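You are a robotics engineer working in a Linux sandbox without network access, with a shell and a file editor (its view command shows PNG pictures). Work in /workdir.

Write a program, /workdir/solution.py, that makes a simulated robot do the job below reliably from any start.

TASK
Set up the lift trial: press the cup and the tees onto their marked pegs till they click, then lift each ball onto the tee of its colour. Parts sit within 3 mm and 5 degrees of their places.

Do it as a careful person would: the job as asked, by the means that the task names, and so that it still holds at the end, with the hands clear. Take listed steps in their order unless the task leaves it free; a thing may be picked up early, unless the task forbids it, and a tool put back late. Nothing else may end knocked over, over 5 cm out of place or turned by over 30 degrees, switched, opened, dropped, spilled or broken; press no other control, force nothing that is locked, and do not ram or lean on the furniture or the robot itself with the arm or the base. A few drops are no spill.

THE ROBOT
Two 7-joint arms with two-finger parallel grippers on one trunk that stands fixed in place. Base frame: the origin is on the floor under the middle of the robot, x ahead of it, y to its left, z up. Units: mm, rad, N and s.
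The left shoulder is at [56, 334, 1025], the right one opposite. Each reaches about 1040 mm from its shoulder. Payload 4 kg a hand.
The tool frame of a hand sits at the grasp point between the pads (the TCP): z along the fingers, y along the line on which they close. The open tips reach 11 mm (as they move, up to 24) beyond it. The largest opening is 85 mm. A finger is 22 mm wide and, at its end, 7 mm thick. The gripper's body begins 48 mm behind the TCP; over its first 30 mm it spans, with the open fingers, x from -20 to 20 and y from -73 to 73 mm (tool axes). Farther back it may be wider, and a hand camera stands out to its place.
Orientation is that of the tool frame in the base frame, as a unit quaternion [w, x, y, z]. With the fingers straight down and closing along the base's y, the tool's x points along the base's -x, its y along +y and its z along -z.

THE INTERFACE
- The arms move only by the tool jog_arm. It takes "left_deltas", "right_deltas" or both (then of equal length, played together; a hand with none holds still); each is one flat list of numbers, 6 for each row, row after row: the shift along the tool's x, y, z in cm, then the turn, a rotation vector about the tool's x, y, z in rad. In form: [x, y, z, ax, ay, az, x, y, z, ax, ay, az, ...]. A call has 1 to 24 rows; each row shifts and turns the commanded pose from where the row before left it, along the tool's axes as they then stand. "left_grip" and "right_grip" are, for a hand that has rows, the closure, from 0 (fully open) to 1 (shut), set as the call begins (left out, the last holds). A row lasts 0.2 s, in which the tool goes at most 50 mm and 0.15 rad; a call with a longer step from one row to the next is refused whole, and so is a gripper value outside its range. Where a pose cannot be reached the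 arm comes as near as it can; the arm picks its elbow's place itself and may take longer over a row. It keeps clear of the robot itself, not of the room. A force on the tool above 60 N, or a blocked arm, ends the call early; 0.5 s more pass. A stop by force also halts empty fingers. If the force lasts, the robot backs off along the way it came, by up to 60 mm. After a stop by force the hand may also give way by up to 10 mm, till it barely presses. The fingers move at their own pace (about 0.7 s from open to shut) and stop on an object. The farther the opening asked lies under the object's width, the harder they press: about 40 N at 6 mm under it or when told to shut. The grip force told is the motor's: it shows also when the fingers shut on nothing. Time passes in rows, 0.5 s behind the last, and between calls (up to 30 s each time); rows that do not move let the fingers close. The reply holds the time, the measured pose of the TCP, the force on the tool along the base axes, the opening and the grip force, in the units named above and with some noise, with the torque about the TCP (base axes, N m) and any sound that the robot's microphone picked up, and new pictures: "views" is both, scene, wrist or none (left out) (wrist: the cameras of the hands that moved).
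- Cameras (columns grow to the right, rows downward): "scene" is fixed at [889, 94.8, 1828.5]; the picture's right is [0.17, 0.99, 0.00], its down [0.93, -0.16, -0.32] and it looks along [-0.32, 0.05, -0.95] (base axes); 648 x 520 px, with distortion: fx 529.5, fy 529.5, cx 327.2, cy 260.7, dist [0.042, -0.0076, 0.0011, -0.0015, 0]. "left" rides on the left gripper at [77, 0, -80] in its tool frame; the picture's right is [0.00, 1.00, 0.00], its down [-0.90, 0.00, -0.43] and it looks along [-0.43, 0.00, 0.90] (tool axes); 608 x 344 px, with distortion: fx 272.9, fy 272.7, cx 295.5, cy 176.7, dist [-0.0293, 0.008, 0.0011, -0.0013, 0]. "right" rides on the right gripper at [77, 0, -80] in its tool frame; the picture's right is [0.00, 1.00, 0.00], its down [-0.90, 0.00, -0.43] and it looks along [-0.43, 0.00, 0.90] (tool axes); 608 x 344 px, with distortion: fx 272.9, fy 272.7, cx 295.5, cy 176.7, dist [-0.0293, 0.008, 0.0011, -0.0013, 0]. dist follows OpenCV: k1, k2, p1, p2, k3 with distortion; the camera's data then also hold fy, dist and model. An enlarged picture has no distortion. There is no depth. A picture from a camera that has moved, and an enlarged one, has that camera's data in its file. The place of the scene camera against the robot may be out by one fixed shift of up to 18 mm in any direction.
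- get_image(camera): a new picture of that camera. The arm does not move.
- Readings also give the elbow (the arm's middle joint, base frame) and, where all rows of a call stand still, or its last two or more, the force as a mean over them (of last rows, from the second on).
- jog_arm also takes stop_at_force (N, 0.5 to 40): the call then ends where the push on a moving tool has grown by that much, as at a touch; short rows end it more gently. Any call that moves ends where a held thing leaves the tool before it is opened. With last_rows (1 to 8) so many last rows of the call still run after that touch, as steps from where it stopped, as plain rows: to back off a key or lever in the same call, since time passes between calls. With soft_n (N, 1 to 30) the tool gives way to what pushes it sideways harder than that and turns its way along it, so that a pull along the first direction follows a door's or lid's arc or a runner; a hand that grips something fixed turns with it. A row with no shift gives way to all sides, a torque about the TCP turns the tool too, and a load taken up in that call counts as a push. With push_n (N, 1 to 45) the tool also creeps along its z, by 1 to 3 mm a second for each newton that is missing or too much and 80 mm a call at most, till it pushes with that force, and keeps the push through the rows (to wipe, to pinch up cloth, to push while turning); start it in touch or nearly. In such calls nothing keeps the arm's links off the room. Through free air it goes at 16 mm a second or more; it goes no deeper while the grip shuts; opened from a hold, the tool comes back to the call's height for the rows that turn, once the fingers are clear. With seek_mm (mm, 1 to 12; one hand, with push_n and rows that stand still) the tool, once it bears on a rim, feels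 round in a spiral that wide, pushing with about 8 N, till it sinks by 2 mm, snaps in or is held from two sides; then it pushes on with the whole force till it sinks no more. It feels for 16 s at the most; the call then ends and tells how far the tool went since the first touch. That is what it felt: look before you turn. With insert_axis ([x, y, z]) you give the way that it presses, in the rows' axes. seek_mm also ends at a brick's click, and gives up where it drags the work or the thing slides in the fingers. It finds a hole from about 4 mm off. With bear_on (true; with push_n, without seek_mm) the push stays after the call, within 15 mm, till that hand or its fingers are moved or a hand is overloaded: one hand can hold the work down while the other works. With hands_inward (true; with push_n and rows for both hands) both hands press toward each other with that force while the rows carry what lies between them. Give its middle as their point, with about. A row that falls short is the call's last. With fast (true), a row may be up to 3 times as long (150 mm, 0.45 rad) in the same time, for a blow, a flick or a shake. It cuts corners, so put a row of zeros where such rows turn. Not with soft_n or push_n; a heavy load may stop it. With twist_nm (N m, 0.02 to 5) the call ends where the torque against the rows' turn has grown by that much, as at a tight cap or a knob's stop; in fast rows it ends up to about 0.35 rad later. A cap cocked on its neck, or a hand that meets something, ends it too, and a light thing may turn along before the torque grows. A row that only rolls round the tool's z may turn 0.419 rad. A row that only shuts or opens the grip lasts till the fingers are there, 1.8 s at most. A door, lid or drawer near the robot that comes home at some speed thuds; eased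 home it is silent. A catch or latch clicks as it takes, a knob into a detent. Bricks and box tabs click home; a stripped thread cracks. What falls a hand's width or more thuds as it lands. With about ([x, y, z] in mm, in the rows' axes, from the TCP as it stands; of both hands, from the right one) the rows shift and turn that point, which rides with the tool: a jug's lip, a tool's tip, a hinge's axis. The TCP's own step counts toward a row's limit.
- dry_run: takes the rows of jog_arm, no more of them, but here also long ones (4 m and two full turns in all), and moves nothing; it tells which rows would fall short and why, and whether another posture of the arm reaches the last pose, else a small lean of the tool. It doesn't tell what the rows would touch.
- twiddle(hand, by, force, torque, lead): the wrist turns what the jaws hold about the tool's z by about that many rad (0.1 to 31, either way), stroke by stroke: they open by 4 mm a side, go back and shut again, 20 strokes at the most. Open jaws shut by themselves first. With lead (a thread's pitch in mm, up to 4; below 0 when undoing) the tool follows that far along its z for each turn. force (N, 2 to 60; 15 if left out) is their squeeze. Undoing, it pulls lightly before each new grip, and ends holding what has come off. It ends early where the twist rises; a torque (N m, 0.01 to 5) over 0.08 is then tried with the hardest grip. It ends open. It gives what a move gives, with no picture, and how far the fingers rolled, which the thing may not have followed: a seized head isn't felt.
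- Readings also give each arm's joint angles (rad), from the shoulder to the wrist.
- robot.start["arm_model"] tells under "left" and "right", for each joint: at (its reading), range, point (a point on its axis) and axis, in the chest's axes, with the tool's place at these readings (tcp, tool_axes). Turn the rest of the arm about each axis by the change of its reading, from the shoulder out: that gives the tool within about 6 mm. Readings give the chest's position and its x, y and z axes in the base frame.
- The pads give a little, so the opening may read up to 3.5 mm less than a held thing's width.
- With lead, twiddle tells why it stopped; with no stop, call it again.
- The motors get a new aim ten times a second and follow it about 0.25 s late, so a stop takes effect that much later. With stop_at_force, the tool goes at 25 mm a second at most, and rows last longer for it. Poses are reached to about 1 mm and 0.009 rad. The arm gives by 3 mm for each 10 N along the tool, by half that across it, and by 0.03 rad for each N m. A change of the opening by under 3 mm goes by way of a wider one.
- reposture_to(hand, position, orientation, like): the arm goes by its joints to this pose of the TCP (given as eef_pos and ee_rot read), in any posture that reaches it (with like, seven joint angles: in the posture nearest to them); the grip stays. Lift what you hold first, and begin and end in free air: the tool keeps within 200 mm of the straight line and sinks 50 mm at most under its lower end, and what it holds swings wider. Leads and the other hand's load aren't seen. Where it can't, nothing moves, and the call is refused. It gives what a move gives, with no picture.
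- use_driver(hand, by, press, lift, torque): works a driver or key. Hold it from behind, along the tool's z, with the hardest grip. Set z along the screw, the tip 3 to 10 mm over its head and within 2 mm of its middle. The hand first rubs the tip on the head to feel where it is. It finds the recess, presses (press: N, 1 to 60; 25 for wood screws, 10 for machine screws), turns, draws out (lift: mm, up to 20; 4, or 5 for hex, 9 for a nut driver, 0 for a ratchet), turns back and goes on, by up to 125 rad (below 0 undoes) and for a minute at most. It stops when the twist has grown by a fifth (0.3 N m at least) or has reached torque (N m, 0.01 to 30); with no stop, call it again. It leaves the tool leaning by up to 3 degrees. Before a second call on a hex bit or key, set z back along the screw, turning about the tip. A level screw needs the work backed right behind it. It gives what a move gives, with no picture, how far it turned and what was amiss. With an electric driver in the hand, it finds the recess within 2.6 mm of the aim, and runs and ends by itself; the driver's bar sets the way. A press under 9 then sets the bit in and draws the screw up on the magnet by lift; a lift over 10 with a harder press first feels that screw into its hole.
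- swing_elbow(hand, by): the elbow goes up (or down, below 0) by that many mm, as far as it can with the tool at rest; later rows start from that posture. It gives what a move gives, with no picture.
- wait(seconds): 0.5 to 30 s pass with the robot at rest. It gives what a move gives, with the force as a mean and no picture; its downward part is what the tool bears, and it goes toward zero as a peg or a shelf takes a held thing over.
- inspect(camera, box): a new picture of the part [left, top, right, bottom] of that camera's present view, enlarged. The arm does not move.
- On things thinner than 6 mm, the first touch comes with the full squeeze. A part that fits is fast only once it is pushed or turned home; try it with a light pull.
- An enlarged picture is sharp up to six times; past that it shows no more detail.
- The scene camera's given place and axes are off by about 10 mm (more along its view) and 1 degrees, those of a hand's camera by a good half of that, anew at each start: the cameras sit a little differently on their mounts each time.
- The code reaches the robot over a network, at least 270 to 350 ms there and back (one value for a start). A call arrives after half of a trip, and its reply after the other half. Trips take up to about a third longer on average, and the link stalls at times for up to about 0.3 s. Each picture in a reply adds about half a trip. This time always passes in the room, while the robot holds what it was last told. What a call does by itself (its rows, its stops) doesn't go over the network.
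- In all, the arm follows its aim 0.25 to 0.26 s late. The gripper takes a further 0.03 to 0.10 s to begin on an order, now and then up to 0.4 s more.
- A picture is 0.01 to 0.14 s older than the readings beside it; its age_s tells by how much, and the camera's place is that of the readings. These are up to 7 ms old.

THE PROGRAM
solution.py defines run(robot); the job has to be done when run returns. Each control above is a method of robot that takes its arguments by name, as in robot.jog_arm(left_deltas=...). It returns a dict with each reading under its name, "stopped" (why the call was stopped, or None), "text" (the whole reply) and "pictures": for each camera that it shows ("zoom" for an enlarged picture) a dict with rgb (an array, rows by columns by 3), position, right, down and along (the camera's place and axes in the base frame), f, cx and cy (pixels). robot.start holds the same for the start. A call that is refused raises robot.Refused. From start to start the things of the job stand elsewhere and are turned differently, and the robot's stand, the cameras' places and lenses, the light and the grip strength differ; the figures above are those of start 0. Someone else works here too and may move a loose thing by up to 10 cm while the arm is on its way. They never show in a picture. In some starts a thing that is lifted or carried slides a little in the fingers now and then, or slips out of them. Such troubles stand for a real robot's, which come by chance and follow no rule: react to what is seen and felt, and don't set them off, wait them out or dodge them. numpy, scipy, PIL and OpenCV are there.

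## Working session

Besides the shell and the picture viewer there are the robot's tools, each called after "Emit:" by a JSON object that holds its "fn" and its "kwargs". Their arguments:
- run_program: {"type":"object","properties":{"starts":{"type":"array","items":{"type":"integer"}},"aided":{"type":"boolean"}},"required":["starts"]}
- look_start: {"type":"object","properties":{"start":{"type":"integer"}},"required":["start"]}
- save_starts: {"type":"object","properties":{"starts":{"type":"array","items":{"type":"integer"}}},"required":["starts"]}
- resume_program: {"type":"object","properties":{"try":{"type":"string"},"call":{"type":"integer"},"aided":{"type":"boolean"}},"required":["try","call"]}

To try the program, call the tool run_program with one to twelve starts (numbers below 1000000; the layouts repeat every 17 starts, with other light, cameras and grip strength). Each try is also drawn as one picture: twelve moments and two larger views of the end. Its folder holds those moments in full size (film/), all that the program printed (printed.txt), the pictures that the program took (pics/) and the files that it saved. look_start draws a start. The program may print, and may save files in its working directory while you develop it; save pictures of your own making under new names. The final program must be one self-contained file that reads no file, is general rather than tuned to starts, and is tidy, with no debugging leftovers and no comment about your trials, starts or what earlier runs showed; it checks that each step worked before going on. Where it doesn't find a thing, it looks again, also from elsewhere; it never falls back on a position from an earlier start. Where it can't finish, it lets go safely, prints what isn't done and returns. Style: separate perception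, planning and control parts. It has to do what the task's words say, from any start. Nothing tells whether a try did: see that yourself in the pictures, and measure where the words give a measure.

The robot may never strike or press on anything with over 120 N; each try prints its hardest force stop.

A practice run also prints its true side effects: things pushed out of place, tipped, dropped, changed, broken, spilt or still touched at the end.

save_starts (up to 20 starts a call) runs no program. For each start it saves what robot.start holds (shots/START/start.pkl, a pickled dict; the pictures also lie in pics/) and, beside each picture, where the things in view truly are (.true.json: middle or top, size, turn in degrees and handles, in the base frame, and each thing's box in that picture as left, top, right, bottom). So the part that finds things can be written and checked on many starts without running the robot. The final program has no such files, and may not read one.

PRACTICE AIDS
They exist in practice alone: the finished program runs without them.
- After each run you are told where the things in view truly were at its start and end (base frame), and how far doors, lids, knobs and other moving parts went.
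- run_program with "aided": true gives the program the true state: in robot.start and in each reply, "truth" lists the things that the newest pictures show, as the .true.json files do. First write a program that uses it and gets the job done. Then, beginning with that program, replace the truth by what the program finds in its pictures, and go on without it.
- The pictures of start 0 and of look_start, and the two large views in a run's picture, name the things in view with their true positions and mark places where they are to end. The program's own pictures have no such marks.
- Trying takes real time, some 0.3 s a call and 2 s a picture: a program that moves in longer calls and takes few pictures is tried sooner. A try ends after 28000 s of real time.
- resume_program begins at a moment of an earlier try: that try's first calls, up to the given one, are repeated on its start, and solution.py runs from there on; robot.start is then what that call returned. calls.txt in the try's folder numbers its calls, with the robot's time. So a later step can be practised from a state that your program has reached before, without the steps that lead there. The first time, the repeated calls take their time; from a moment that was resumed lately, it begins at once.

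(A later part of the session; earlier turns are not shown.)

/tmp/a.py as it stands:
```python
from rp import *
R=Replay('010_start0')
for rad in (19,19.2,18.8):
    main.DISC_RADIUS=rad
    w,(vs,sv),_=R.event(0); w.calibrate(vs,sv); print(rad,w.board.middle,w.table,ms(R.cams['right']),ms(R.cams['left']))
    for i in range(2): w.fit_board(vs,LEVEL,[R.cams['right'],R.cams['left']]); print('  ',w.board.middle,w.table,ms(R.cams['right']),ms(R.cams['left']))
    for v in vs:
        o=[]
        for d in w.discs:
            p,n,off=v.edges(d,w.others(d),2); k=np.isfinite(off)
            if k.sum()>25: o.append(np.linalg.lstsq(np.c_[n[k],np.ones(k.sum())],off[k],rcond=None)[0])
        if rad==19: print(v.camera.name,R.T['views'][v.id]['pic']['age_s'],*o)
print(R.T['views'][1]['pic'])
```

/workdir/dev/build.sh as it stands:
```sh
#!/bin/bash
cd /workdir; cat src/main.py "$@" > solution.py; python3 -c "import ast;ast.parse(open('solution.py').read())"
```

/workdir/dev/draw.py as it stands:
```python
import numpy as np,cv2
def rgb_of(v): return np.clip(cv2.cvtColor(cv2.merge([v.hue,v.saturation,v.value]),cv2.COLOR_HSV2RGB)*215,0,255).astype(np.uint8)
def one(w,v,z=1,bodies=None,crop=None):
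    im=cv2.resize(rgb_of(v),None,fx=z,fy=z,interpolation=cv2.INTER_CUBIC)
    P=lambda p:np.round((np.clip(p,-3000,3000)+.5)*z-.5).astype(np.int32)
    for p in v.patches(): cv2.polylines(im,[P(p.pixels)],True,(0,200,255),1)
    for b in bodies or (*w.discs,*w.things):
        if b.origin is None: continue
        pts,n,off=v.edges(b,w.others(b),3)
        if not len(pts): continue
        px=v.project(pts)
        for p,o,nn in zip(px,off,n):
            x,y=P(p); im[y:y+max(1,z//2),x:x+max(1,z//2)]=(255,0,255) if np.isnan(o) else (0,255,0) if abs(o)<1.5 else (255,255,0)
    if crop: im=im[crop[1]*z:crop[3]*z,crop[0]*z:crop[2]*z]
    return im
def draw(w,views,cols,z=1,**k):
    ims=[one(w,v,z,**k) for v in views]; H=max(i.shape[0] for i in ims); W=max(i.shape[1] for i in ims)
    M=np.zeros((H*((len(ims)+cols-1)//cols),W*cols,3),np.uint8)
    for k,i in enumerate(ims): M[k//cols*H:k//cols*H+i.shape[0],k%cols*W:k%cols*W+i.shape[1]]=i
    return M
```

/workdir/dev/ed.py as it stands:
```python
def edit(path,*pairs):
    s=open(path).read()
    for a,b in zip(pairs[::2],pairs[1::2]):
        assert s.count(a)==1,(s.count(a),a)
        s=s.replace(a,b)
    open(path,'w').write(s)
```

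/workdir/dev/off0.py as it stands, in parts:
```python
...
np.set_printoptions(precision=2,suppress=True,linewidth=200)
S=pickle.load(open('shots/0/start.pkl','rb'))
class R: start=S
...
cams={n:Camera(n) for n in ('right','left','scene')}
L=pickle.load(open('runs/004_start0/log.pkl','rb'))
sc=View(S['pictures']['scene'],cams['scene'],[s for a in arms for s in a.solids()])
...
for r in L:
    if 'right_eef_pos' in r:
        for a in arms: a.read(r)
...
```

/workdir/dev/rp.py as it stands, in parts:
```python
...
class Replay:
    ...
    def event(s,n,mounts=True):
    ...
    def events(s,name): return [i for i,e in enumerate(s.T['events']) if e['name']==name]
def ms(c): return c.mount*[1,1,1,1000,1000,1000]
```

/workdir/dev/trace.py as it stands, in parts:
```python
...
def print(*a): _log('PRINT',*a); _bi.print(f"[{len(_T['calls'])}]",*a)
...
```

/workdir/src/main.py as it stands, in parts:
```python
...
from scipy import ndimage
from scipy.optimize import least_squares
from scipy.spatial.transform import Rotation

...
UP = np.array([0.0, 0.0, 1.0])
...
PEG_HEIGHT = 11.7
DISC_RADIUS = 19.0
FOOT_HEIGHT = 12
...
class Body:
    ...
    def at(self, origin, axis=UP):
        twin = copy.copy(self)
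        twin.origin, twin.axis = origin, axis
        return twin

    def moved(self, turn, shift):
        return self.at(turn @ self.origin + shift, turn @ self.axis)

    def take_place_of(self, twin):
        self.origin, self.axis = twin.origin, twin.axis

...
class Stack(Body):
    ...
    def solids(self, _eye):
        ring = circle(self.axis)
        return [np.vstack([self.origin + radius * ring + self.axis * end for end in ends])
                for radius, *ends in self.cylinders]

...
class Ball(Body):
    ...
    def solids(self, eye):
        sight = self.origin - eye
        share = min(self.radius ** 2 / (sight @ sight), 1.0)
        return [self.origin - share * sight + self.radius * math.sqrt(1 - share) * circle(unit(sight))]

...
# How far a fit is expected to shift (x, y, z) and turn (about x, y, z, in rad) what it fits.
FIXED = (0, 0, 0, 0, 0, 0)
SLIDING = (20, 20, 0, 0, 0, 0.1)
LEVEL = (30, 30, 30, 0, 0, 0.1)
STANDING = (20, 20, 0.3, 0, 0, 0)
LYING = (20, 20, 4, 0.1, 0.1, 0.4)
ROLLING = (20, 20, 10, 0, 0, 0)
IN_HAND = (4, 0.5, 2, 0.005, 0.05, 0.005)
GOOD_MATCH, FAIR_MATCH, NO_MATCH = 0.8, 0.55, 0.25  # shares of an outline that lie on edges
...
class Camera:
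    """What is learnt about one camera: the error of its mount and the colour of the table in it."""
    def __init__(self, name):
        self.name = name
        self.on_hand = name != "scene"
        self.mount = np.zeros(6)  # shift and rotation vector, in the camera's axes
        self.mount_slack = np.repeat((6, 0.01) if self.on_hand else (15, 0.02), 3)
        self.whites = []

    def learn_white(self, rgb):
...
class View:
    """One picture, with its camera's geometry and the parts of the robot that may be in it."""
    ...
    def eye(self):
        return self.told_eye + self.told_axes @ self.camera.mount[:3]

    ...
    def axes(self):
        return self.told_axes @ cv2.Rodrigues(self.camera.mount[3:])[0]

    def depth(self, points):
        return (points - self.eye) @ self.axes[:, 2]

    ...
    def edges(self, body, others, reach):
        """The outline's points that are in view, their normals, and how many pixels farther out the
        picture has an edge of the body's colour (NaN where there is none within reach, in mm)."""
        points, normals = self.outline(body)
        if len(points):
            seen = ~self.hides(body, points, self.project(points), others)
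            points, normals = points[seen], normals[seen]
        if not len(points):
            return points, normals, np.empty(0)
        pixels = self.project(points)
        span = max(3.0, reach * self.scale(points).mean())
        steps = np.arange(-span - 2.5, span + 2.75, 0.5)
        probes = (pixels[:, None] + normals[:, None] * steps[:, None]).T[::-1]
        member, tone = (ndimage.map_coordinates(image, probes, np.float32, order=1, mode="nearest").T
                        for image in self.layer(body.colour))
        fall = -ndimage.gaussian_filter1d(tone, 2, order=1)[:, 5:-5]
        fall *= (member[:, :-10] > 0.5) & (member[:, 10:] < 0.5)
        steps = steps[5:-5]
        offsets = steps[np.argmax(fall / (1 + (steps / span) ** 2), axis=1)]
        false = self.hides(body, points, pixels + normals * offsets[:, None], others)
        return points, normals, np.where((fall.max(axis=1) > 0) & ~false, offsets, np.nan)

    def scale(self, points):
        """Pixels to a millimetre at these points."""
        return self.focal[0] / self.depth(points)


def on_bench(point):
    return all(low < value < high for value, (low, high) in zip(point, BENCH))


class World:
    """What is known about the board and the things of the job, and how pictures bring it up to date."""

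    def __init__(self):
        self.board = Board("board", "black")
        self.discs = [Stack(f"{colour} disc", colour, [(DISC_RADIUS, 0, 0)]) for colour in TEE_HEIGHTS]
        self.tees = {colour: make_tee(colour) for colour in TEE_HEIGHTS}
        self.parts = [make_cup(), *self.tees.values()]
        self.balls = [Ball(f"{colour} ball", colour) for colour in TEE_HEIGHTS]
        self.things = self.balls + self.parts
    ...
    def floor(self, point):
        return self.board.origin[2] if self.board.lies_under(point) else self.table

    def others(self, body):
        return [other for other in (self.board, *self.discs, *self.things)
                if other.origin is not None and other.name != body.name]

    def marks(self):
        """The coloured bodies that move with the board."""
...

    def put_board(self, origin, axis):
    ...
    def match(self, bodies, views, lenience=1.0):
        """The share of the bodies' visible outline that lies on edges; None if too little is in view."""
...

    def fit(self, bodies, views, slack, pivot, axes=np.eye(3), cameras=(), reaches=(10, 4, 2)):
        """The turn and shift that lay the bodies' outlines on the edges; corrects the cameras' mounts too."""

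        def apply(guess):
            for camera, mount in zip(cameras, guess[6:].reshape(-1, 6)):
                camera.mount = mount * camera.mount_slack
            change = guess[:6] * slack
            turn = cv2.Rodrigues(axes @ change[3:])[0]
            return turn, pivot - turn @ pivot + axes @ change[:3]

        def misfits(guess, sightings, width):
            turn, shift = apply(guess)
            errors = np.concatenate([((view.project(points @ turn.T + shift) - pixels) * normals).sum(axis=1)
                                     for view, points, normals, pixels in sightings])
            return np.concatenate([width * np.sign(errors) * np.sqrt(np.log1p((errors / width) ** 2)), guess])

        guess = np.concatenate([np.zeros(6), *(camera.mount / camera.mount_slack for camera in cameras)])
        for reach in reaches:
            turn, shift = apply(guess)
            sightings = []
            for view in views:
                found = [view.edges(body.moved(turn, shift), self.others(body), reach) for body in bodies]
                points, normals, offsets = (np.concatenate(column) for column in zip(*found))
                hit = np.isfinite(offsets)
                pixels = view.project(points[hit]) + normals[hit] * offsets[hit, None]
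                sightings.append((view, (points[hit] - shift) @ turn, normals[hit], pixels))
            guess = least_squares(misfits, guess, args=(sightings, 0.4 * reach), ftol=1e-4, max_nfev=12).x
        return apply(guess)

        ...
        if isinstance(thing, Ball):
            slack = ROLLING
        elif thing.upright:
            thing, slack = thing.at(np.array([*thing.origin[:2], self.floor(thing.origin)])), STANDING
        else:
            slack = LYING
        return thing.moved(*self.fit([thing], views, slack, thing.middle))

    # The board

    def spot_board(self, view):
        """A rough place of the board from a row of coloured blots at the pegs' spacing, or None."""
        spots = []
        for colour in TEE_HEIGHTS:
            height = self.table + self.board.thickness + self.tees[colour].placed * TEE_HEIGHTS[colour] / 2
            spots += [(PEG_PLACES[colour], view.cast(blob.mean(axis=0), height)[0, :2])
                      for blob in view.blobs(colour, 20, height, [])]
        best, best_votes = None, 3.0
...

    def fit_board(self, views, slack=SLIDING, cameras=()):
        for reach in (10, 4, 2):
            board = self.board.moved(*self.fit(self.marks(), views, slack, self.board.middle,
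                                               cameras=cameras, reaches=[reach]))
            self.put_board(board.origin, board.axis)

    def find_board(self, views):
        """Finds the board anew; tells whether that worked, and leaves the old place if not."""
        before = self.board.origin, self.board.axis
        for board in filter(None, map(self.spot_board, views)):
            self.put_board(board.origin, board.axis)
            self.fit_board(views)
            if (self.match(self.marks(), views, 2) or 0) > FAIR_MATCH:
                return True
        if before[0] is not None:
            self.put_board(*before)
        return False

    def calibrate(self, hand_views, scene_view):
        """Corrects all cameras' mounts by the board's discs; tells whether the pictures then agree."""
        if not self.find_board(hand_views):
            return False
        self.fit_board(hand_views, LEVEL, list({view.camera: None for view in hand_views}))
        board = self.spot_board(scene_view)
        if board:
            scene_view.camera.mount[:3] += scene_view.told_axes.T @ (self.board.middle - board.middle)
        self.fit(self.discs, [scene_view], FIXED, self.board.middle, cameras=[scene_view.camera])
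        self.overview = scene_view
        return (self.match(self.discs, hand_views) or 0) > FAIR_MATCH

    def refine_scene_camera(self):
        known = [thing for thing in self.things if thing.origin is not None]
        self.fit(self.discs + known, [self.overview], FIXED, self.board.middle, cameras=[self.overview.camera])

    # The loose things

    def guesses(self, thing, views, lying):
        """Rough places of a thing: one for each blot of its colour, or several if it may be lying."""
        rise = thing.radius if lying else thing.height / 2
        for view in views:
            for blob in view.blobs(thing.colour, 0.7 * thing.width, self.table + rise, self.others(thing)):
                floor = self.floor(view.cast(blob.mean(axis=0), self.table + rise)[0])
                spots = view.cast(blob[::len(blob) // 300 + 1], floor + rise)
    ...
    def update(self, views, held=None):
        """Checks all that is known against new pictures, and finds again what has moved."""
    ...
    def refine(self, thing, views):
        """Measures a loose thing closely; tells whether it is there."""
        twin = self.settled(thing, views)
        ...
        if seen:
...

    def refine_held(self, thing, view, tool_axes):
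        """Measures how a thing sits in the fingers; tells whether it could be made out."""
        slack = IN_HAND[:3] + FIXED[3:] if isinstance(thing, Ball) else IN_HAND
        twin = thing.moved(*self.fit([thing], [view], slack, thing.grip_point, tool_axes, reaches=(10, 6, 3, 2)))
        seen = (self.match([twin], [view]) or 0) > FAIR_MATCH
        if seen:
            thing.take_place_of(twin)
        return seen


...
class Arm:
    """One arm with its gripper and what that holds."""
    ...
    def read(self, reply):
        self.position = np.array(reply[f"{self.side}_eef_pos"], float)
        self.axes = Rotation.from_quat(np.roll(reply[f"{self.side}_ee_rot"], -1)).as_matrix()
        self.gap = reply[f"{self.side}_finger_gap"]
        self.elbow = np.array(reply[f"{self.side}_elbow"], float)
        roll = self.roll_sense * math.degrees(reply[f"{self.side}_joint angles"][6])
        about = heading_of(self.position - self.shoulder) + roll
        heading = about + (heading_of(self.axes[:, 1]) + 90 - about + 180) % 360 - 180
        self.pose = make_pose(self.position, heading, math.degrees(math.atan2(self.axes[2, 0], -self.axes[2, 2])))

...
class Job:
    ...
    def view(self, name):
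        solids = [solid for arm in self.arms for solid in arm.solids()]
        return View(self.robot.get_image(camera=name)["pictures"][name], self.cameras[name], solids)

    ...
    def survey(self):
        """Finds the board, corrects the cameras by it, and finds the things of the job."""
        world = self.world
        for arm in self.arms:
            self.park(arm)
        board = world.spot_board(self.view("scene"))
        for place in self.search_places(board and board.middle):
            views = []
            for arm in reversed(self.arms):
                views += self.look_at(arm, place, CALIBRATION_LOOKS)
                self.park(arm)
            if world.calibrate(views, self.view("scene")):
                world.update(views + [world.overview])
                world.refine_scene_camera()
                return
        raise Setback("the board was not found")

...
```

```bash
cd /workdir; echo $PYTHONPATH; cat > dev/py <<'E'
#!/bin/bash
PYTHONPATH=/workdir/dev:$PYTHONPATH exec python3 "$@"
E
chmod +x dev/py; dev/py /tmp/a.py
```

```text
19 [746.56   6.62 740.77] 729.466598775324 [ 5.78 -4.08 -2.61 -5.55  1.04 -4.74] [-2.18  0.89  6.07 11.4  -5.81  1.23]
   [746.59   6.59 740.81] 729.5098400950751 [ 5.53 -3.82 -2.61 -4.73  1.99 -5.92] [-2.32  0.91  6.18 11.52 -5.46  0.61]
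   [746.59   6.59 740.82] 729.5174939698921 [ 5.4  -3.68 -2.61 -4.35  2.38 -5.73] [-2.33  0.88  6.16 11.45 -5.41  0.81]
left 0.034 [ 0.17 -0.09  0.09] [ 0.19 -0.1   0.12] [ 0.12 -0.13  0.1 ] [0. 0. 0.] [0. 0. 0.]
left 0.037 [0.12 0.03 0.07] [0.16 0.05 0.09] [0.17 0.06 0.09] [0. 0. 0.] [ 0.04 -0.03  0.03]
left 0.036 [0.06 0.05 0.07] [0. 0. 0.] [ 0.03 -0.13  0.08] [0. 0. 0.] [-0.26 -0.15  0.24]
left 0.035 [-0.05  0.05  0.04] [-0.05  0.07  0.05] [-0.25  0.14  0.18] [-0.22  0.13  0.14] [-0.28  0.15  0.24]
right 0.043 [0. 0. 0.] [0. 0. 0.] [-0.05  0.01  0.03] [0. 0. 0.] [-0.14  0.17  0.16]
right 0.052 [0. 0. 0.] [0. 0. 0.] [-0.17 -0.14  0.12] [-0.1  -0.16  0.11] [-0.15 -0.24  0.18]
right 0.031 [-0.03 -0.08  0.05] [0. 0. 0.] [0. 0. 0.] [0. 0. 0.] [-0.01 -0.06  0.07]
right 0.031 [0.01 0.01 0.01] [0.18 0.05 0.1 ] [0.24 0.09 0.15] [0.17 0.07 0.1 ] [0.25 0.16 0.18]
19.2 [746.58   6.59 741.  ] 729.7042065338402 [ 5.29 -3.67 -3.14 -4.23  2.43 -3.8 ] [-2.5   1.14  5.4  12.29 -4.62  2.54]
   [746.64   6.61 740.95] 729.6472158040784 [ 5.33 -3.69 -2.94 -4.16  2.52 -4.16] [-2.25  0.72  5.66 11.13 -5.73  1.59]
   [746.64   6.6  740.93] 729.634075827418 [ 5.28 -3.94 -2.93 -4.92  2.71 -4.01] [-2.3   0.58  5.75 10.73 -5.61  1.57]
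18.8 [746.53   6.57 740.8 ] 729.4983839739366 [ 5.7  -3.93 -2.47 -5.1   1.4  -5.8 ] [-1.89  1.04  6.46 11.72 -6.75  0.24]
   [746.6    6.55 740.85] 729.5451021948925 [ 5.49 -3.87 -2.59 -4.85  2.22 -5.67] [-2.05  1.    6.37 11.78 -6.29  0.39]
   [746.59   6.55 740.87] 729.567065839318 [ 5.47 -3.85 -2.62 -4.78  2.27 -5.63] [-2.08  1.05  6.36 11.95 -6.2   0.45]
{'position': array([ 790.3,  -13.3, 1052.4]), 'right': array([-0.43, -0.9 ,  0.  ]), 'down': array([-0.89,  0.42,  0.18]), 'along': array([-0.16,  0.07, -0.98]), 'f': 272.9, 'cx': 295.5, 'cy': 176.7, 'fy': 272.7, 'dist': array([-0.03,  0.01,  0.  , -0.  ,  0.  ]), 'model': 'radial', 'age_s': 0.034}
```

```bash
cd /workdir; cat > /tmp/e.py <<'E'
import sys,re; sys.path.insert(0,'dev'); from ed import edit
s=open('src/main.py').read()
a=s.index('    def fit(self, bodies, views, slack'); b=s.index('    # The board\n')
s=s[:a]+'''    def fit(self, groups, views, cameras=(), reaches=(10, 7, 4, 2)):
        """Moves the groups, and corrects the mounts of the cameras given, till the outlines lie on the edges."""
        movers = [*groups, *cameras]
        slack = np.concatenate([mover.slack for mover in movers])
        total = np.concatenate([np.zeros(6 * len(groups)), *(camera.mount / camera.slack for camera in cameras)])
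        for reach in reaches:
            slopes, misses = [], []
            for group, view in itertools.product(groups, views):
                for body in group.bodies:
                    points, normals, offsets = view.edges(body, self.others(body), reach)
                    hit = np.isfinite(offsets)
                    pulls = view.pulls(points[hit], normals[hit])
                    slope = np.zeros((hit.sum(), len(movers), 6))
                    slope[:, movers.index(group)] = wrench(points[hit] - group.pivot, pulls, group.axes)
                    if view.camera in cameras:
                        slope[:, movers.index(view.camera)] = -wrench(points[hit] - view.eye, pulls, view.axes)
                    slopes.append(slope.reshape(-1, len(slack)) * slack)
                    misses.append(offsets[hit])
            step = robust_step(np.vstack(slopes), np.concatenate(misses), total, 0.4 * reach)
            total += step
            for mover, change in zip(movers, (step * slack).reshape(-1, 6)):
                mover.nudge(change)

    def loose_group(self, thing):
        """A loose thing with the freedom that it has on what is under it."""
        slack = ROLLING if isinstance(thing, Ball) else STANDING if thing.upright else LYING
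        return Group([thing], slack, thing.middle)

    def settled(self, thing, views):
        """A copy of a loose thing, fitted to the pictures."""
        standing = thing.upright and not isinstance(thing, Ball)
        twin = thing.at(np.array([*thing.origin[:2], self.floor(thing.origin)])) if standing else copy.copy(thing)
        self.fit([self.loose_group(twin)], views)
        return twin

'''+s[b:]
a=s.index('    def fit_board('); b=s.index('    def find_board(')
s=s[:a]+'''    def fit_board(self, views, slack=SLIDING, cameras=(), groups=()):
        self.fit([Group(self.marks(), slack, self.board.middle, riders=[self.board]), *groups], views, cameras)
        self.put_board(self.board.origin, self.board.axis)

'''+s[b:]
a=s.index('    def calibrate('); b=s.index('    # The loose things')
s=s[:a]+'''    def calibrate(self, hand_views, scene_view):
        """Finds the board and the things, and corrects all cameras' mounts by them; tells whether that worked."""
        if not self.find_board(hand_views):
            return False
        views, self.overview = [*hand_views, scene_view], scene_view
        cameras = list(dict.fromkeys(view.camera for view in views))
        self.fit_board(hand_views, LEVEL, cameras[:-1])
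        board = self.spot_board(scene_view)
        if board:
            scene_view.camera.mount[:3] += scene_view.told_axes.T @ (self.board.middle - board.middle)
        self.fit_board(views, LEVEL, cameras)
        if (self.match(self.discs, hand_views) or 0) < FAIR_MATCH:
            return False
        self.update(views)
        groups = [self.loose_group(thing) for thing in self.things if thing.origin is not None]
        self.fit_board(views, LEVEL, cameras, groups)
        return True

'''+s[b:]
open('src/main.py','w').write(s)
edit('src/main.py',
'from scipy.optimize import least_squares\n','',
'''        self.mount_slack = np.repeat((6, 0.01) if self.on_hand else (15, 0.02), 3)
        self.whites = []
''','''        self.slack = np.repeat((6, 0.01) if self.on_hand else (15, 0.02), 3)
        self.whites = []

    def nudge(self, change):
        self.mount = self.mount + change
''',
'''        steps = steps[5:-5]
        offsets = steps[np.argmax(fall / (1 + (steps / span) ** 2), axis=1)]
''','''        steps = steps[5:-5]
        peak = np.argmax(fall / (1 + (steps / span) ** 2), axis=1)
        offsets = steps[peak]
        for _ in range(3):
            weights = np.maximum(slope, 1e-9) * np.exp(-0.5 * ((steps - offsets[:, None]) / 1.5) ** 2)
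            offsets = weights @ steps / weights.sum(axis=1)
''' .replace("        peak = np.argmax(fall / (1 + (steps / span) ** 2), axis=1)\n        offsets = steps[peak]\n","        offsets = steps[np.argmax(fall / (1 + (steps / span) ** 2), axis=1)]\n"),
'''        fall = -ndimage.gaussian_filter1d(tone, 2, order=1)[:, 5:-5]
        fall *= (member[:, :-10] > 0.5) & (member[:, 10:] < 0.5)
        steps = steps[5:-5]
        offsets = steps[np.argmax(fall / (1 + (steps / span) ** 2), axis=1)]
''','''        slope = -ndimage.gaussian_filter1d(tone, 1.5, order=1)
        fall = slope[:, 5:-5] * (member[:, :-10] > 0.5) * (member[:, 10:] < 0.5)
        offsets = steps[5 + np.argmax(fall / (1 + (steps[5:-5] / span) ** 2), axis=1)]
''',
'''    def scale(self, points):
        """Pixels to a millimetre at these points."""
        return self.focal[0] / self.depth(points)
''','''    def scale(self, points):
        """Pixels to a millimetre at these points."""
        return self.focal[0] / self.depth(points)

    def pulls(self, points, normals):
        """How many pixels the points go along their normals for each millimetre along the base's axes."""
        local = (points - self.eye) @ self.axes
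        nearing = (normals * local[:, :2]).sum(axis=1) / local[:, 2]
        return self.scale(points)[:, None] * np.column_stack([normals, -nearing]) @ self.axes.T
''',
'''class World:
''','''class Group:
    """Bodies that a fit moves as one, about a pivot and within a slack along some axes, with any riders."""

    def __init__(self, bodies, slack, pivot, axes=np.eye(3), riders=()):
        self.bodies, self.slack, self.pivot, self.axes, self.riders = bodies, slack, pivot, axes, riders

    def nudge(self, change):
        turn, pivot = cv2.Rodrigues(self.axes @ change[3:])[0], self.pivot + self.axes @ change[:3]
        for body in (*self.bodies, *self.riders):
            body.take_place_of(body.moved(turn, pivot - turn @ self.pivot))
        self.pivot = pivot


def wrench(levers, pulls, axes):
    return np.hstack([pulls @ axes, np.cross(levers, pulls) @ axes])


def robust_step(slopes, misses, total, width):
    """The least-squares step that makes up the misses, heeds little those far beyond the width, and keeps
    the total of all steps small."""
    step, weights = np.zeros_like(total), np.ones_like(misses)
    for _ in range(6):
        weighted = slopes.T * weights
        step = np.linalg.solve(weighted @ slopes + np.eye(len(total)), weighted @ misses - total)
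        weights = 1 / (1 + ((misses - slopes @ step) / width) ** 2)
    return step


class World:
''',
'''        slack = IN_HAND[:3] + FIXED[3:] if isinstance(thing, Ball) else IN_HAND
        twin = thing.moved(*self.fit([thing], [view], slack, thing.grip_point, tool_axes, reaches=(10, 6, 3, 2)))
''','''        twin = copy.copy(thing)
        slack = IN_HAND[:3] + (0, 0, 0) if isinstance(thing, Ball) else IN_HAND
        self.fit([Group([twin], slack, twin.grip_point, tool_axes)], [view], reaches=(10, 7, 4, 3, 2))
''',
'FIXED = (0, 0, 0, 0, 0, 0)\n','',
'''                world.update(views + [world.overview])
                world.refine_scene_camera()
''','')
E
python3 /tmp/e.py; cat > /tmp/a.py <<'E'
from rp import *
R=Replay(sys.argv[1])
_fb=World.fit_board
def fb(w,*a,**k): t=time.time(); _fb(w,*a,**k); print('  fb',w.board.middle,round(w.table,2),ms(R.cams['right']),ms(R.cams['left']),round(time.time()-t,1))
World.fit_board=fb
w,(vs,sv),_=R.event(0); t=time.time(); w.calibrate(vs,sv); print(time.time()-t,ms(R.cams['scene']))
for x in w.things: print(x.name,x.middle-R.e['truth'][x.name]['centre'],w.match([x],vs))
for v in vs:
    o=[]
    for d in w.discs:
        p,n,off=v.edges(d,w.others(d),2); k=np.isfinite(off)
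        if k.sum()>25: o.append(np.linalg.lstsq(np.c_[n[k],np.ones(k.sum())],off[k],rcond=None)[0])
    print(v.camera.name,*o)
for n in R.events('refine'):
    w,(t,vs),_=R.event(n,mounts=False); w.refine(t,vs); print(t.name,t.middle-R.e['truth'][t.name]['centre'],round(w.match([t],vs),2))
E
dev/py /tmp/a.py 010_start0
```

```text
  fb [741.77   8.55 741.3 ] 730.0 [0. 0. 0. 0. 0. 0.] [0. 0. 0. 0. 0. 0.] 0.6
  fb [746.58   6.56 740.83] 729.53 [ 5.76 -3.64 -2.46 -4.2   1.42 -6.47] [-1.98  1.13  6.34 12.13 -6.54 -0.63] 0.5
  fb [746.58   6.56 740.83] 729.53 [ 5.79 -3.64 -2.46 -4.18  1.33 -6.93] [-1.96  1.13  6.34 12.13 -6.6  -1.08] 0.7
  fb [746.48   6.58 742.47] 731.17 [ 4.06 -0.59 -4.77  4.74  6.24 -0.09] [-5.17  1.03  3.21 12.04  2.95  6.96] 1.9
14.208672046661377 [ -5.76   0.91  -4.33 -11.54   7.25  12.85]
red ball [ 2.17  2.54 -1.52] 0.8991863971936028
yellow ball [1.32 0.86 0.46] 0.9758213470103818
green ball [ 2.12  4.56 -1.07] 0.9039663130038029
blue ball [ 0.32  5.3  -1.75] 0.7614056971618921
purple ball [ 1.73  2.94 -2.1 ] 0.8498175387376544
cup [-1.46 -2.6  -2.06] 0.8776099843882188
red tee [-0.46  0.   -0.32] 0.9702005484228021
yellow tee [-0.55  1.54 -0.2 ] 0.9761629216159327
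green tee [-0.78  0.76 -0.24] 0.9579173125017926
blue tee [ 0.12 -2.04  0.35] 0.9189638446043816
purple tee [-1.05 -3.91 -0.9 ] 0.9036284075398935
left [ 0.06 -0.47  0.19] [ 0.01 -0.47  0.2 ] [ 0.03 -0.48  0.21] [ 0.05 -0.52  0.19] [ 0.11 -0.61  0.26]
left [0.16 0.08 0.19] [0.16 0.07 0.2 ] [0.27 0.12 0.21] [0.32 0.17 0.21] [0.44 0.17 0.33]
left [-0.07  0.33  0.2 ] [-0.02  0.34  0.24] [0.07 0.29 0.33] [0.18 0.22 0.24] [0.29 0.09 0.42]
left [-0.6   0.58  0.19] [-0.53  0.46  0.23] [-0.5   0.34  0.27] [-0.49  0.22  0.17] [-0.38  0.12  0.38]
right [-0.15 -0.11  0.13] [-0.22 -0.15  0.17] [-0.19 -0.12  0.22] [-0.11 -0.07  0.18] [-0.02 -0.01  0.3 ]
right [-0.17 -0.15  0.15] [-0.22 -0.16  0.18] [-0.22 -0.1   0.18] [-0.15 -0.01  0.15] [-0.14  0.07  0.31]
right [-0.15 -0.    0.25] [-0.11  0.09  0.24] [-0.04  0.24  0.23] [0.05 0.3  0.19] [0.17 0.34 0.3 ]
right [0.14 0.31 0.17] [0.2  0.3  0.17] [0.29 0.23 0.21] [0.33 0.23 0.19] [0.4  0.18 0.32]
cup [ 0.05 -0.14  0.29] 0.97
cup [-0.1  -0.12  0.69] 0.96
red tee [-0.29  0.16 -0.96] 0.99
red tee [-0.52 -0.3  -0.71] 0.98
yellow tee [-0.9   0.84 -0.4 ] 0.99
yellow tee [-1.18  0.72  0.01] 0.99
green tee [-0.42  0.51 -1.09] 1.0
green tee [-0.6   0.73 -0.93] 1.0
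blue tee [-0.55  0.58 -0.54] 1.0
blue tee [-0.52  0.38 -0.64] 0.99
purple tee [-0.75  0.75 -1.04] 0.99
purple tee [-1.01  0.5  -1.27] 0.99
cup [-0.69  0.59 -0.19] 1.0
cup [-0.85  0.6   0.36] 0.98
red ball [ 0.85  1.06 -0.12] 0.99
red ball [0.8  0.8  0.35] 0.99
yellow ball [0.63 0.11 1.16] 0.99
yellow ball [0.73 0.37 0.47] 0.98
green ball [-0.92 -0.08 -1.82] 0.99
green ball [-0.93 -0.3  -0.05] 0.99
blue ball [-0.72 -0.07 -4.2 ] 1.0
blue ball [-0.1   0.14 -0.57] 0.99
purple ball [-0.41 -0.04 -2.96] 0.99
purple ball [-0.22  0.48 -0.5 ] 0.99
```

```bash
cd /workdir; cat > /tmp/a.py <<'E'
from rp import *
R=Replay('010_start0')
def res(w,vs,bs):
  for v in vs:
    o=[]
    for d in bs:
        p,n,off=v.edges(d,w.others(d),2); k=np.isfinite(off)
        if k.sum()>25: o.append(np.linalg.lstsq(np.c_[n[k],np.ones(k.sum())],off[k],rcond=None)[0])
    print(v.camera.name,*o)
for side,sl in (('left',slice(0,4)),('right',slice(4,8))):
    w,(vs,sv),_=R.event(0); w.find_board(vs[sl]); c=R.cams[side]
    for i in range(2): w.fit_board(vs[sl],LEVEL,[c]); print(w.board.middle,w.board.axis*100,w.table,ms(c))
    res(w,vs[sl],w.discs)
for i,c in enumerate(R.T['calls'][:24]):
    if c[0]=='get_image': print(i,{k:v for k,v in c[2].items() if k in('taken',)})
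# camera pose in tool frame from the preceding jog reading
for v in R.T['views'][1:9]:
    r=R.T['calls'][v['call']-2][2]; s=v['cam']; A=Rotation.from_quat(np.roll(r[s+'_ee_rot'],-1)).as_matrix()
    print(s,A.T@(v['pic']['position']-r[s+'_eef_pos']),A.T@v['pic']['along']*1000,A.T@v['pic']['right']*1000)
S=pickle.load(open('shots/0/start.pkl','rb'))
class Q: start=S
arms=[Arm(Q,s) for s in ('right','left')]
c=Camera('right'); views=[]
for r in pickle.load(open('runs/004_start0/log.pkl','rb')):
    if 'right_eef_pos' in r:
        for a in arms: a.read(r)
    if 'right' in r['pictures'] and len(views)<6: views.append(View(r['pictures']['right'],c,[s for a in arms for s in a.solids()]))
w=World(); w.find_board(views)
for i in range(2): w.fit_board(views,LEVEL,[c]); print(w.board.middle,w.board.axis*100,w.table,ms(c))
res(w,views,w.discs)
E
dev/py /tmp/a.py
```

```text
[747.18   6.46 740.37] [   0.51 -100.      0.  ] 729.069303944671 [-3.33 -1.45  6.59  5.6  -2.78 -3.89]
[747.18   6.46 740.37] [   0.52 -100.      0.  ] 729.0690851811224 [-3.33 -1.46  6.59  5.59 -2.79 -3.94]
left [ 0.12 -0.04  0.18] [ 0.22 -0.08  0.19] [ 0.22 -0.06  0.16] [ 0.07 -0.    0.09] [-0.19  0.06  0.13]
left [0.09 0.09 0.13] [-0.02  0.02  0.13] [-0.05  0.04  0.13] [-0.15 -0.01  0.12] [-0.24 -0.08  0.26]
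left [ 0.12 -0.1   0.17] [ 0.07 -0.08  0.15] [ 0.04 -0.06  0.26] [ 0.01 -0.03  0.16] [-0.07 -0.06  0.35]
left [-0.05  0.09  0.2 ] [-0.   -0.02  0.19] [-0.02 -0.02  0.21] [-0.08  0.04  0.09] [-0.09  0.27  0.28]
[745.94   6.67 741.58] [  -0.31 -100.      0.  ] 730.2766711562705 [ 5.01 -0.54 -2.82  3.89  2.67 -2.97]
[745.94   6.67 741.58] [  -0.31 -100.      0.  ] 730.2772175476964 [ 5.01 -0.54 -2.82  3.89  2.67 -2.99]
right [0.14 0.03 0.11] [ 0.04 -0.01  0.13] [-0.03 -0.02  0.17] [-0.1  -0.03  0.13] [-0.21 -0.04  0.26]
right [0.04 0.19 0.11] [-0.01  0.09  0.13] [-0.02  0.02  0.13] [ 0.02 -0.03  0.11] [ 0.04 -0.09  0.24]
right [-0.01 -0.11  0.22] [-0.01 -0.07  0.2 ] [-0.02 -0.02  0.17] [-0.04 -0.03  0.12] [-0.08 -0.08  0.23]
right [ 0.09 -0.01  0.13] [0.08 0.01 0.12] [ 0.07 -0.01  0.15] [-0.02  0.03  0.11] [-0.14  0.06  0.24]
2 {'taken': ''}
4 {'taken': ''}
6 {'taken': ''}
8 {'taken': ''}
10 {'taken': ''}
13 {'taken': ''}
15 {'taken': ''}
17 {'taken': ''}
19 {'taken': ''}
21 {'taken': ''}
left [ 77.22  -0.55 -79.77] [-427.16    2.1   904.25] [   0.25 1000.03   -2.26]
left [ 77.24   0.47 -79.2 ] [-429.45   -0.64  903.1 ] [ -2.66 999.99  -0.5 ]
left [ 77.1    0.28 -79.7 ] [-428.94    0.8   903.29] [  0.43 999.92  -0.76]
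left [ 77.35  -0.59 -80.17] [-428.49   -1.93  903.55] [  -0.03 1000.01    2.11]
right [ 76.54  -0.66 -80.16] [-429.38    0.15  903.07] [  -1.36 1000.02   -0.95]
right [ 77.62  -0.48 -80.31] [-430.47    2.33  902.63] [   0.55 1000.01   -2.32]
right [ 76.68  -0.67 -80.2 ] [-429.88    0.24  902.9 ] [  0.29 999.94  -0.13]
right [ 76.4    0.12 -79.68] [-429.35   -0.01  903.15] [   2.46 1000.01    1.18]
[745.66   6.66 742.01] [  -0.38 -100.      0.  ] 730.7107581063001 [ 4.62  0.29 -3.24  6.32  3.44 -2.29]
[745.66   6.66 742.01] [  -0.38 -100.      0.  ] 730.7106665659148 [ 4.62  0.29 -3.24  6.32  3.44 -2.29]
right [ 0.1  -0.01  0.14] [ 0.04 -0.01  0.14] [ 0.04 -0.    0.17] [-0.01  0.01  0.13] [-0.06  0.01  0.28]
right [0.07 0.06 0.11] [0.04 0.01 0.11] [ 0.03 -0.04  0.18] [-0.02 -0.13  0.12]
right [ 0.05 -0.01  0.22] [0.03 0.01 0.18] [0.01 0.01 0.21] [-0.04  0.05  0.12] [-0.08  0.06  0.24]
right [0.07 0.02 0.2 ] [0.07 0.05 0.16] [0.11 0.04 0.18] [0.08 0.06 0.16] [0.05 0.05 0.28]
right [0.05 0.05 0.26]
right [-0.01  0.04  0.15] [-0.06 -0.01  0.13] [-0.18 -0.08  0.26] [-0.47 -0.02  0.45]
```

```bash
cd /workdir; sed -i 's/^DISC_RADIUS = 19.0/DISC_RADIUS = 19.2/' src/main.py; cat > /tmp/a.py <<'E'
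from rp import *
R=Replay('010_start0')
def res(w,vs,bs):
  for v in vs:
    o=[]
    for d in bs:
        p,n,off=v.edges(d,w.others(d),2); k=np.isfinite(off)
        if k.sum()>25: o.append(d.name[:8]+str(np.linalg.lstsq(np.c_[n[k],np.ones(k.sum())],off[k],rcond=None)[0]))
    print(v.camera.name,*o)
for side,sl in (('left',slice(0,4)),('right',slice(4,8))):
    w,(vs,sv),_=R.event(0); vs=vs[sl]; w.find_board(vs); c=R.cams[side]
    for i in range(1): w.fit_board(vs,LEVEL,[c]); print(w.board.middle,w.board.axis*100,w.table,ms(c))
    res(w,vs,w.discs)
    for x in w.things: x.origin=np.array(R.e['truth'][x.name]['centre'])-(0 if 'ball' in x.name else x.height/2*UP)
    g=[w.loose_group(x) for x in w.things]; w.fit(g,vs)
    print([x.middle-R.e['truth'][x.name]['centre'] for x in w.things])
    res(w,vs,w.things)
    g=[w.loose_group(x) for x in w.things]; w.fit_board(vs,LEVEL,[c],g); print(w.board.middle,w.board.axis*100,w.table,ms(c))
    print([x.middle-R.e['truth'][x.name]['centre'] for x in w.things])
E
dev/py /tmp/a.py | sed 's/array//g'
```

```text
[747.2    6.47 740.46] [   0.32 -100.      0.  ] 729.1553502860354 [-3.57 -1.24  6.13  6.33 -2.1  -1.92]
left red disc[ 0.07 -0.02  0.05] yellow d[ 0.15 -0.06  0.05] green di[ 0.2  -0.05  0.02] blue dis[ 0.11 -0.03 -0.04] purple d[-0.07  0.   -0.  ]
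left red disc[-0.    0.04  0.02] yellow d[-0.07  0.02  0.01] green di[-0.06  0.04  0.02] blue dis[-0.11  0.01 -0.  ] purple d[-0.12 -0.03  0.12]
left red disc[ 0.03 -0.07  0.05] yellow d[ 0.04 -0.07  0.04] green di[ 0.06 -0.07  0.13] blue dis[ 0.05 -0.05  0.05] purple d[ 0.03 -0.1   0.23]
left red disc[-0.08  0.17  0.05] yellow d[-0.02  0.02  0.06] green di[-0.02 -0.01  0.07] blue dis[-0.07  0.   -0.02] purple d[-0.05  0.16  0.15]
[([-0.68,  1.01, -1.52]), ([-0.45, -0.35, -0.56]), ([-0.  ,  9.97, -6.98]), ([-3.24, -2.41,  3.37]), ([-0.24,  1.78, -2.39]), ([ 2.77, -0.81, -1.31]), ([ 0.87, -0.99, -0.11]), ([-0.2 , -0.39, -0.15]), ([ 1.08, -0.93, -0.41]), ([ 2.86,  0.59, -0.18]), ([ 2.76,  1.1 , -0.41])]
left red ball[-0.76  0.48 -0.58] purple b[-0.24  0.59 -0.75] cup[-0.99 -0.75 -0.56] red tee[ 0.01 -0.05 -0.37] yellow t[ 0.04  0.01 -0.3 ] green te[-0.01  0.11 -0.42] blue tee[-0.75  0.66 -0.8 ] purple t[-0.77  0.06 -0.82]
left red ball[ 0.6   0.06 -0.49] yellow b[0.21 0.17 0.02] green ba[ 0.88  0.14 -0.51] blue bal[ 1.77 -0.13 -1.25] purple b[ 0.24 -0.1  -0.86] red tee[-0.44  0.14 -0.3 ] yellow t[-0.17 -0.16 -0.23] green te[-0.31  0.26 -0.34] blue tee[ 0.13 -0.22 -0.69] purple t[ 0.98 -0.05 -0.84]
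left red ball[ 0.9  -0.56 -0.9 ] yellow b[-0.29 -0.05 -0.01] purple b[ 0.3  -0.95 -0.87] cup[ 0.56  0.33 -0.16] red tee[ 0.07 -0.17 -0.23] yellow t[-0.   -0.04 -0.11] green te[ 0.33 -0.03 -0.29] blue tee[-0.3  -0.13 -0.62] purple t[-0.22 -0.37 -0.82]
left cup[-0.29  0.28 -0.67] red tee[-0.06 -0.05 -0.15] yellow t[ 0.24  0.29 -0.21] green te[-0.15 -0.01 -0.19]
[747.13   6.42 742.09] [  -0.71 -100.      0.  ] 730.7918941163974 [-5.73  0.36  3.22 11.52  4.51  8.35]
[([ 3.23,  2.57, -1.83]), ([2.44, 0.77, 0.39]), ([ 3.01,  5.41, -1.88]), ([0.77, 2.56, 0.78]), ([ 2.94,  2.64, -2.32]), ([-1.21, -2.49, -1.61]), ([ 0.09, -0.15, -0.09]), ([ 0.17,  1.53, -0.18]), ([-0.41,  0.79, -0.31]), ([ 0.44, -3.07,  0.  ]), ([-1.14, -3.92, -0.28])]
[745.97   6.71 741.57] [  -0.25 -100.      0.  ] 730.2671130757881 [ 4.97 -0.62 -3.2   3.7   2.8  -3.56]
right red disc[ 0.04 -0.02 -0.02] yellow d[-0.02 -0.03  0.  ] green di[-0.04 -0.02  0.04] blue dis[-0.06 -0.01 -0.  ] purple d[-0.11  0.01  0.12]
right red disc[ 0.02  0.12 -0.01] yellow d[-0.02  0.05  0.02] green di[-0.03  0.01  0.01] blue dis[ 0.03  0.01 -0.01] purple d[0.06 0.   0.11]
right red disc[-0.05 -0.12  0.12] yellow d[-0.02 -0.08  0.09] green di[-0.01 -0.01  0.06] blue dis[ 0.   -0.01  0.01] purple d[ 0.02 -0.05  0.11]
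right red disc[ 0.01  0.01 -0.  ] yellow d[ 0.04  0.04 -0.  ] green di[ 0.07 -0.02  0.03] blue dis[ 0.03  0.01 -0.01] purple d[-0.04  0.02  0.11]
[([ 0.77,  2.27, -1.96]), ([-0.14,  0.31,  0.29]), ([  7.15,  23.62, -14.65]), ([  4.84,  23.16, -16.13]), ([ 0.29,  3.48, -3.24]), ([-0.02, -0.2 , -0.41]), ([-0.46, -0.12,  0.11]), ([-0.98,  0.73,  0.06]), ([-0.32,  0.32,  0.01]), ([0.34, 0.18, 0.05]), ([ 0.01, -1.24, -0.08])]
right yellow b[ 0.01 -0.03  0.02] purple b[-0.16  0.59 -0.73] cup[-0.76 -2.07 -1.62] red tee[-0.21  0.36 -0.36] yellow t[-0.33  0.17 -0.24] green te[-0.46  0.42 -0.34] blue tee[ 0.09  0.37 -0.61]
right red tee[-0.06 -0.12 -0.21] yellow t[-0.03 -0.09 -0.15] green te[-0.3  -0.38 -0.53]
right red ball[-0.1  -0.3  -0.36] yellow b[ 0.13 -0.01 -0.  ] green ba[-0.06 -0.05 -0.17] blue bal[-0.37 -0.11 -0.43] purple b[ 0.23 -1.08 -0.82] red tee[ 0.07 -0.39 -0.19] yellow t[ 0.04 -0.24 -0.23] green te[ 0.09 -0.05 -0.21] blue tee[ 0.6  -0.47 -0.46]
right red ball[ 1.27 -0.12 -1.12] yellow b[0.12 0.2  0.17] purple b[-0.13 -0.52 -0.64] cup[-0.4   0.14 -0.24] red tee[ 0.3   0.1  -0.12] yellow t[ 0.13  0.07 -0.11] green te[ 0.33  0.12 -0.29] blue tee[ 0.07 -0.11 -0.6 ] purple t[-0.74  0.13 -0.71]
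[745.86   6.72 742.66] [  -0.46 -100.      0.  ] 731.3586441367054 [ 3.63  0.09 -5.05  5.7   6.59 -1.74]
[([ 1.29,  2.53, -1.17]), ([0.35, 0.69, 0.88]), ([  9.84,  29.3 , -17.36]), ([  8.1 ,  35.63, -23.57]), ([ 0.64,  3.68, -2.23]), ([-1.41, -1.42, -0.43]), ([-0.95,  0.09,  0.25]), ([-1.26,  1.45,  0.22]), ([-1.23,  0.77,  0.13]), ([ 0.03, -1.74,  0.52]), ([-0.89, -3.95, -0.14])]
```

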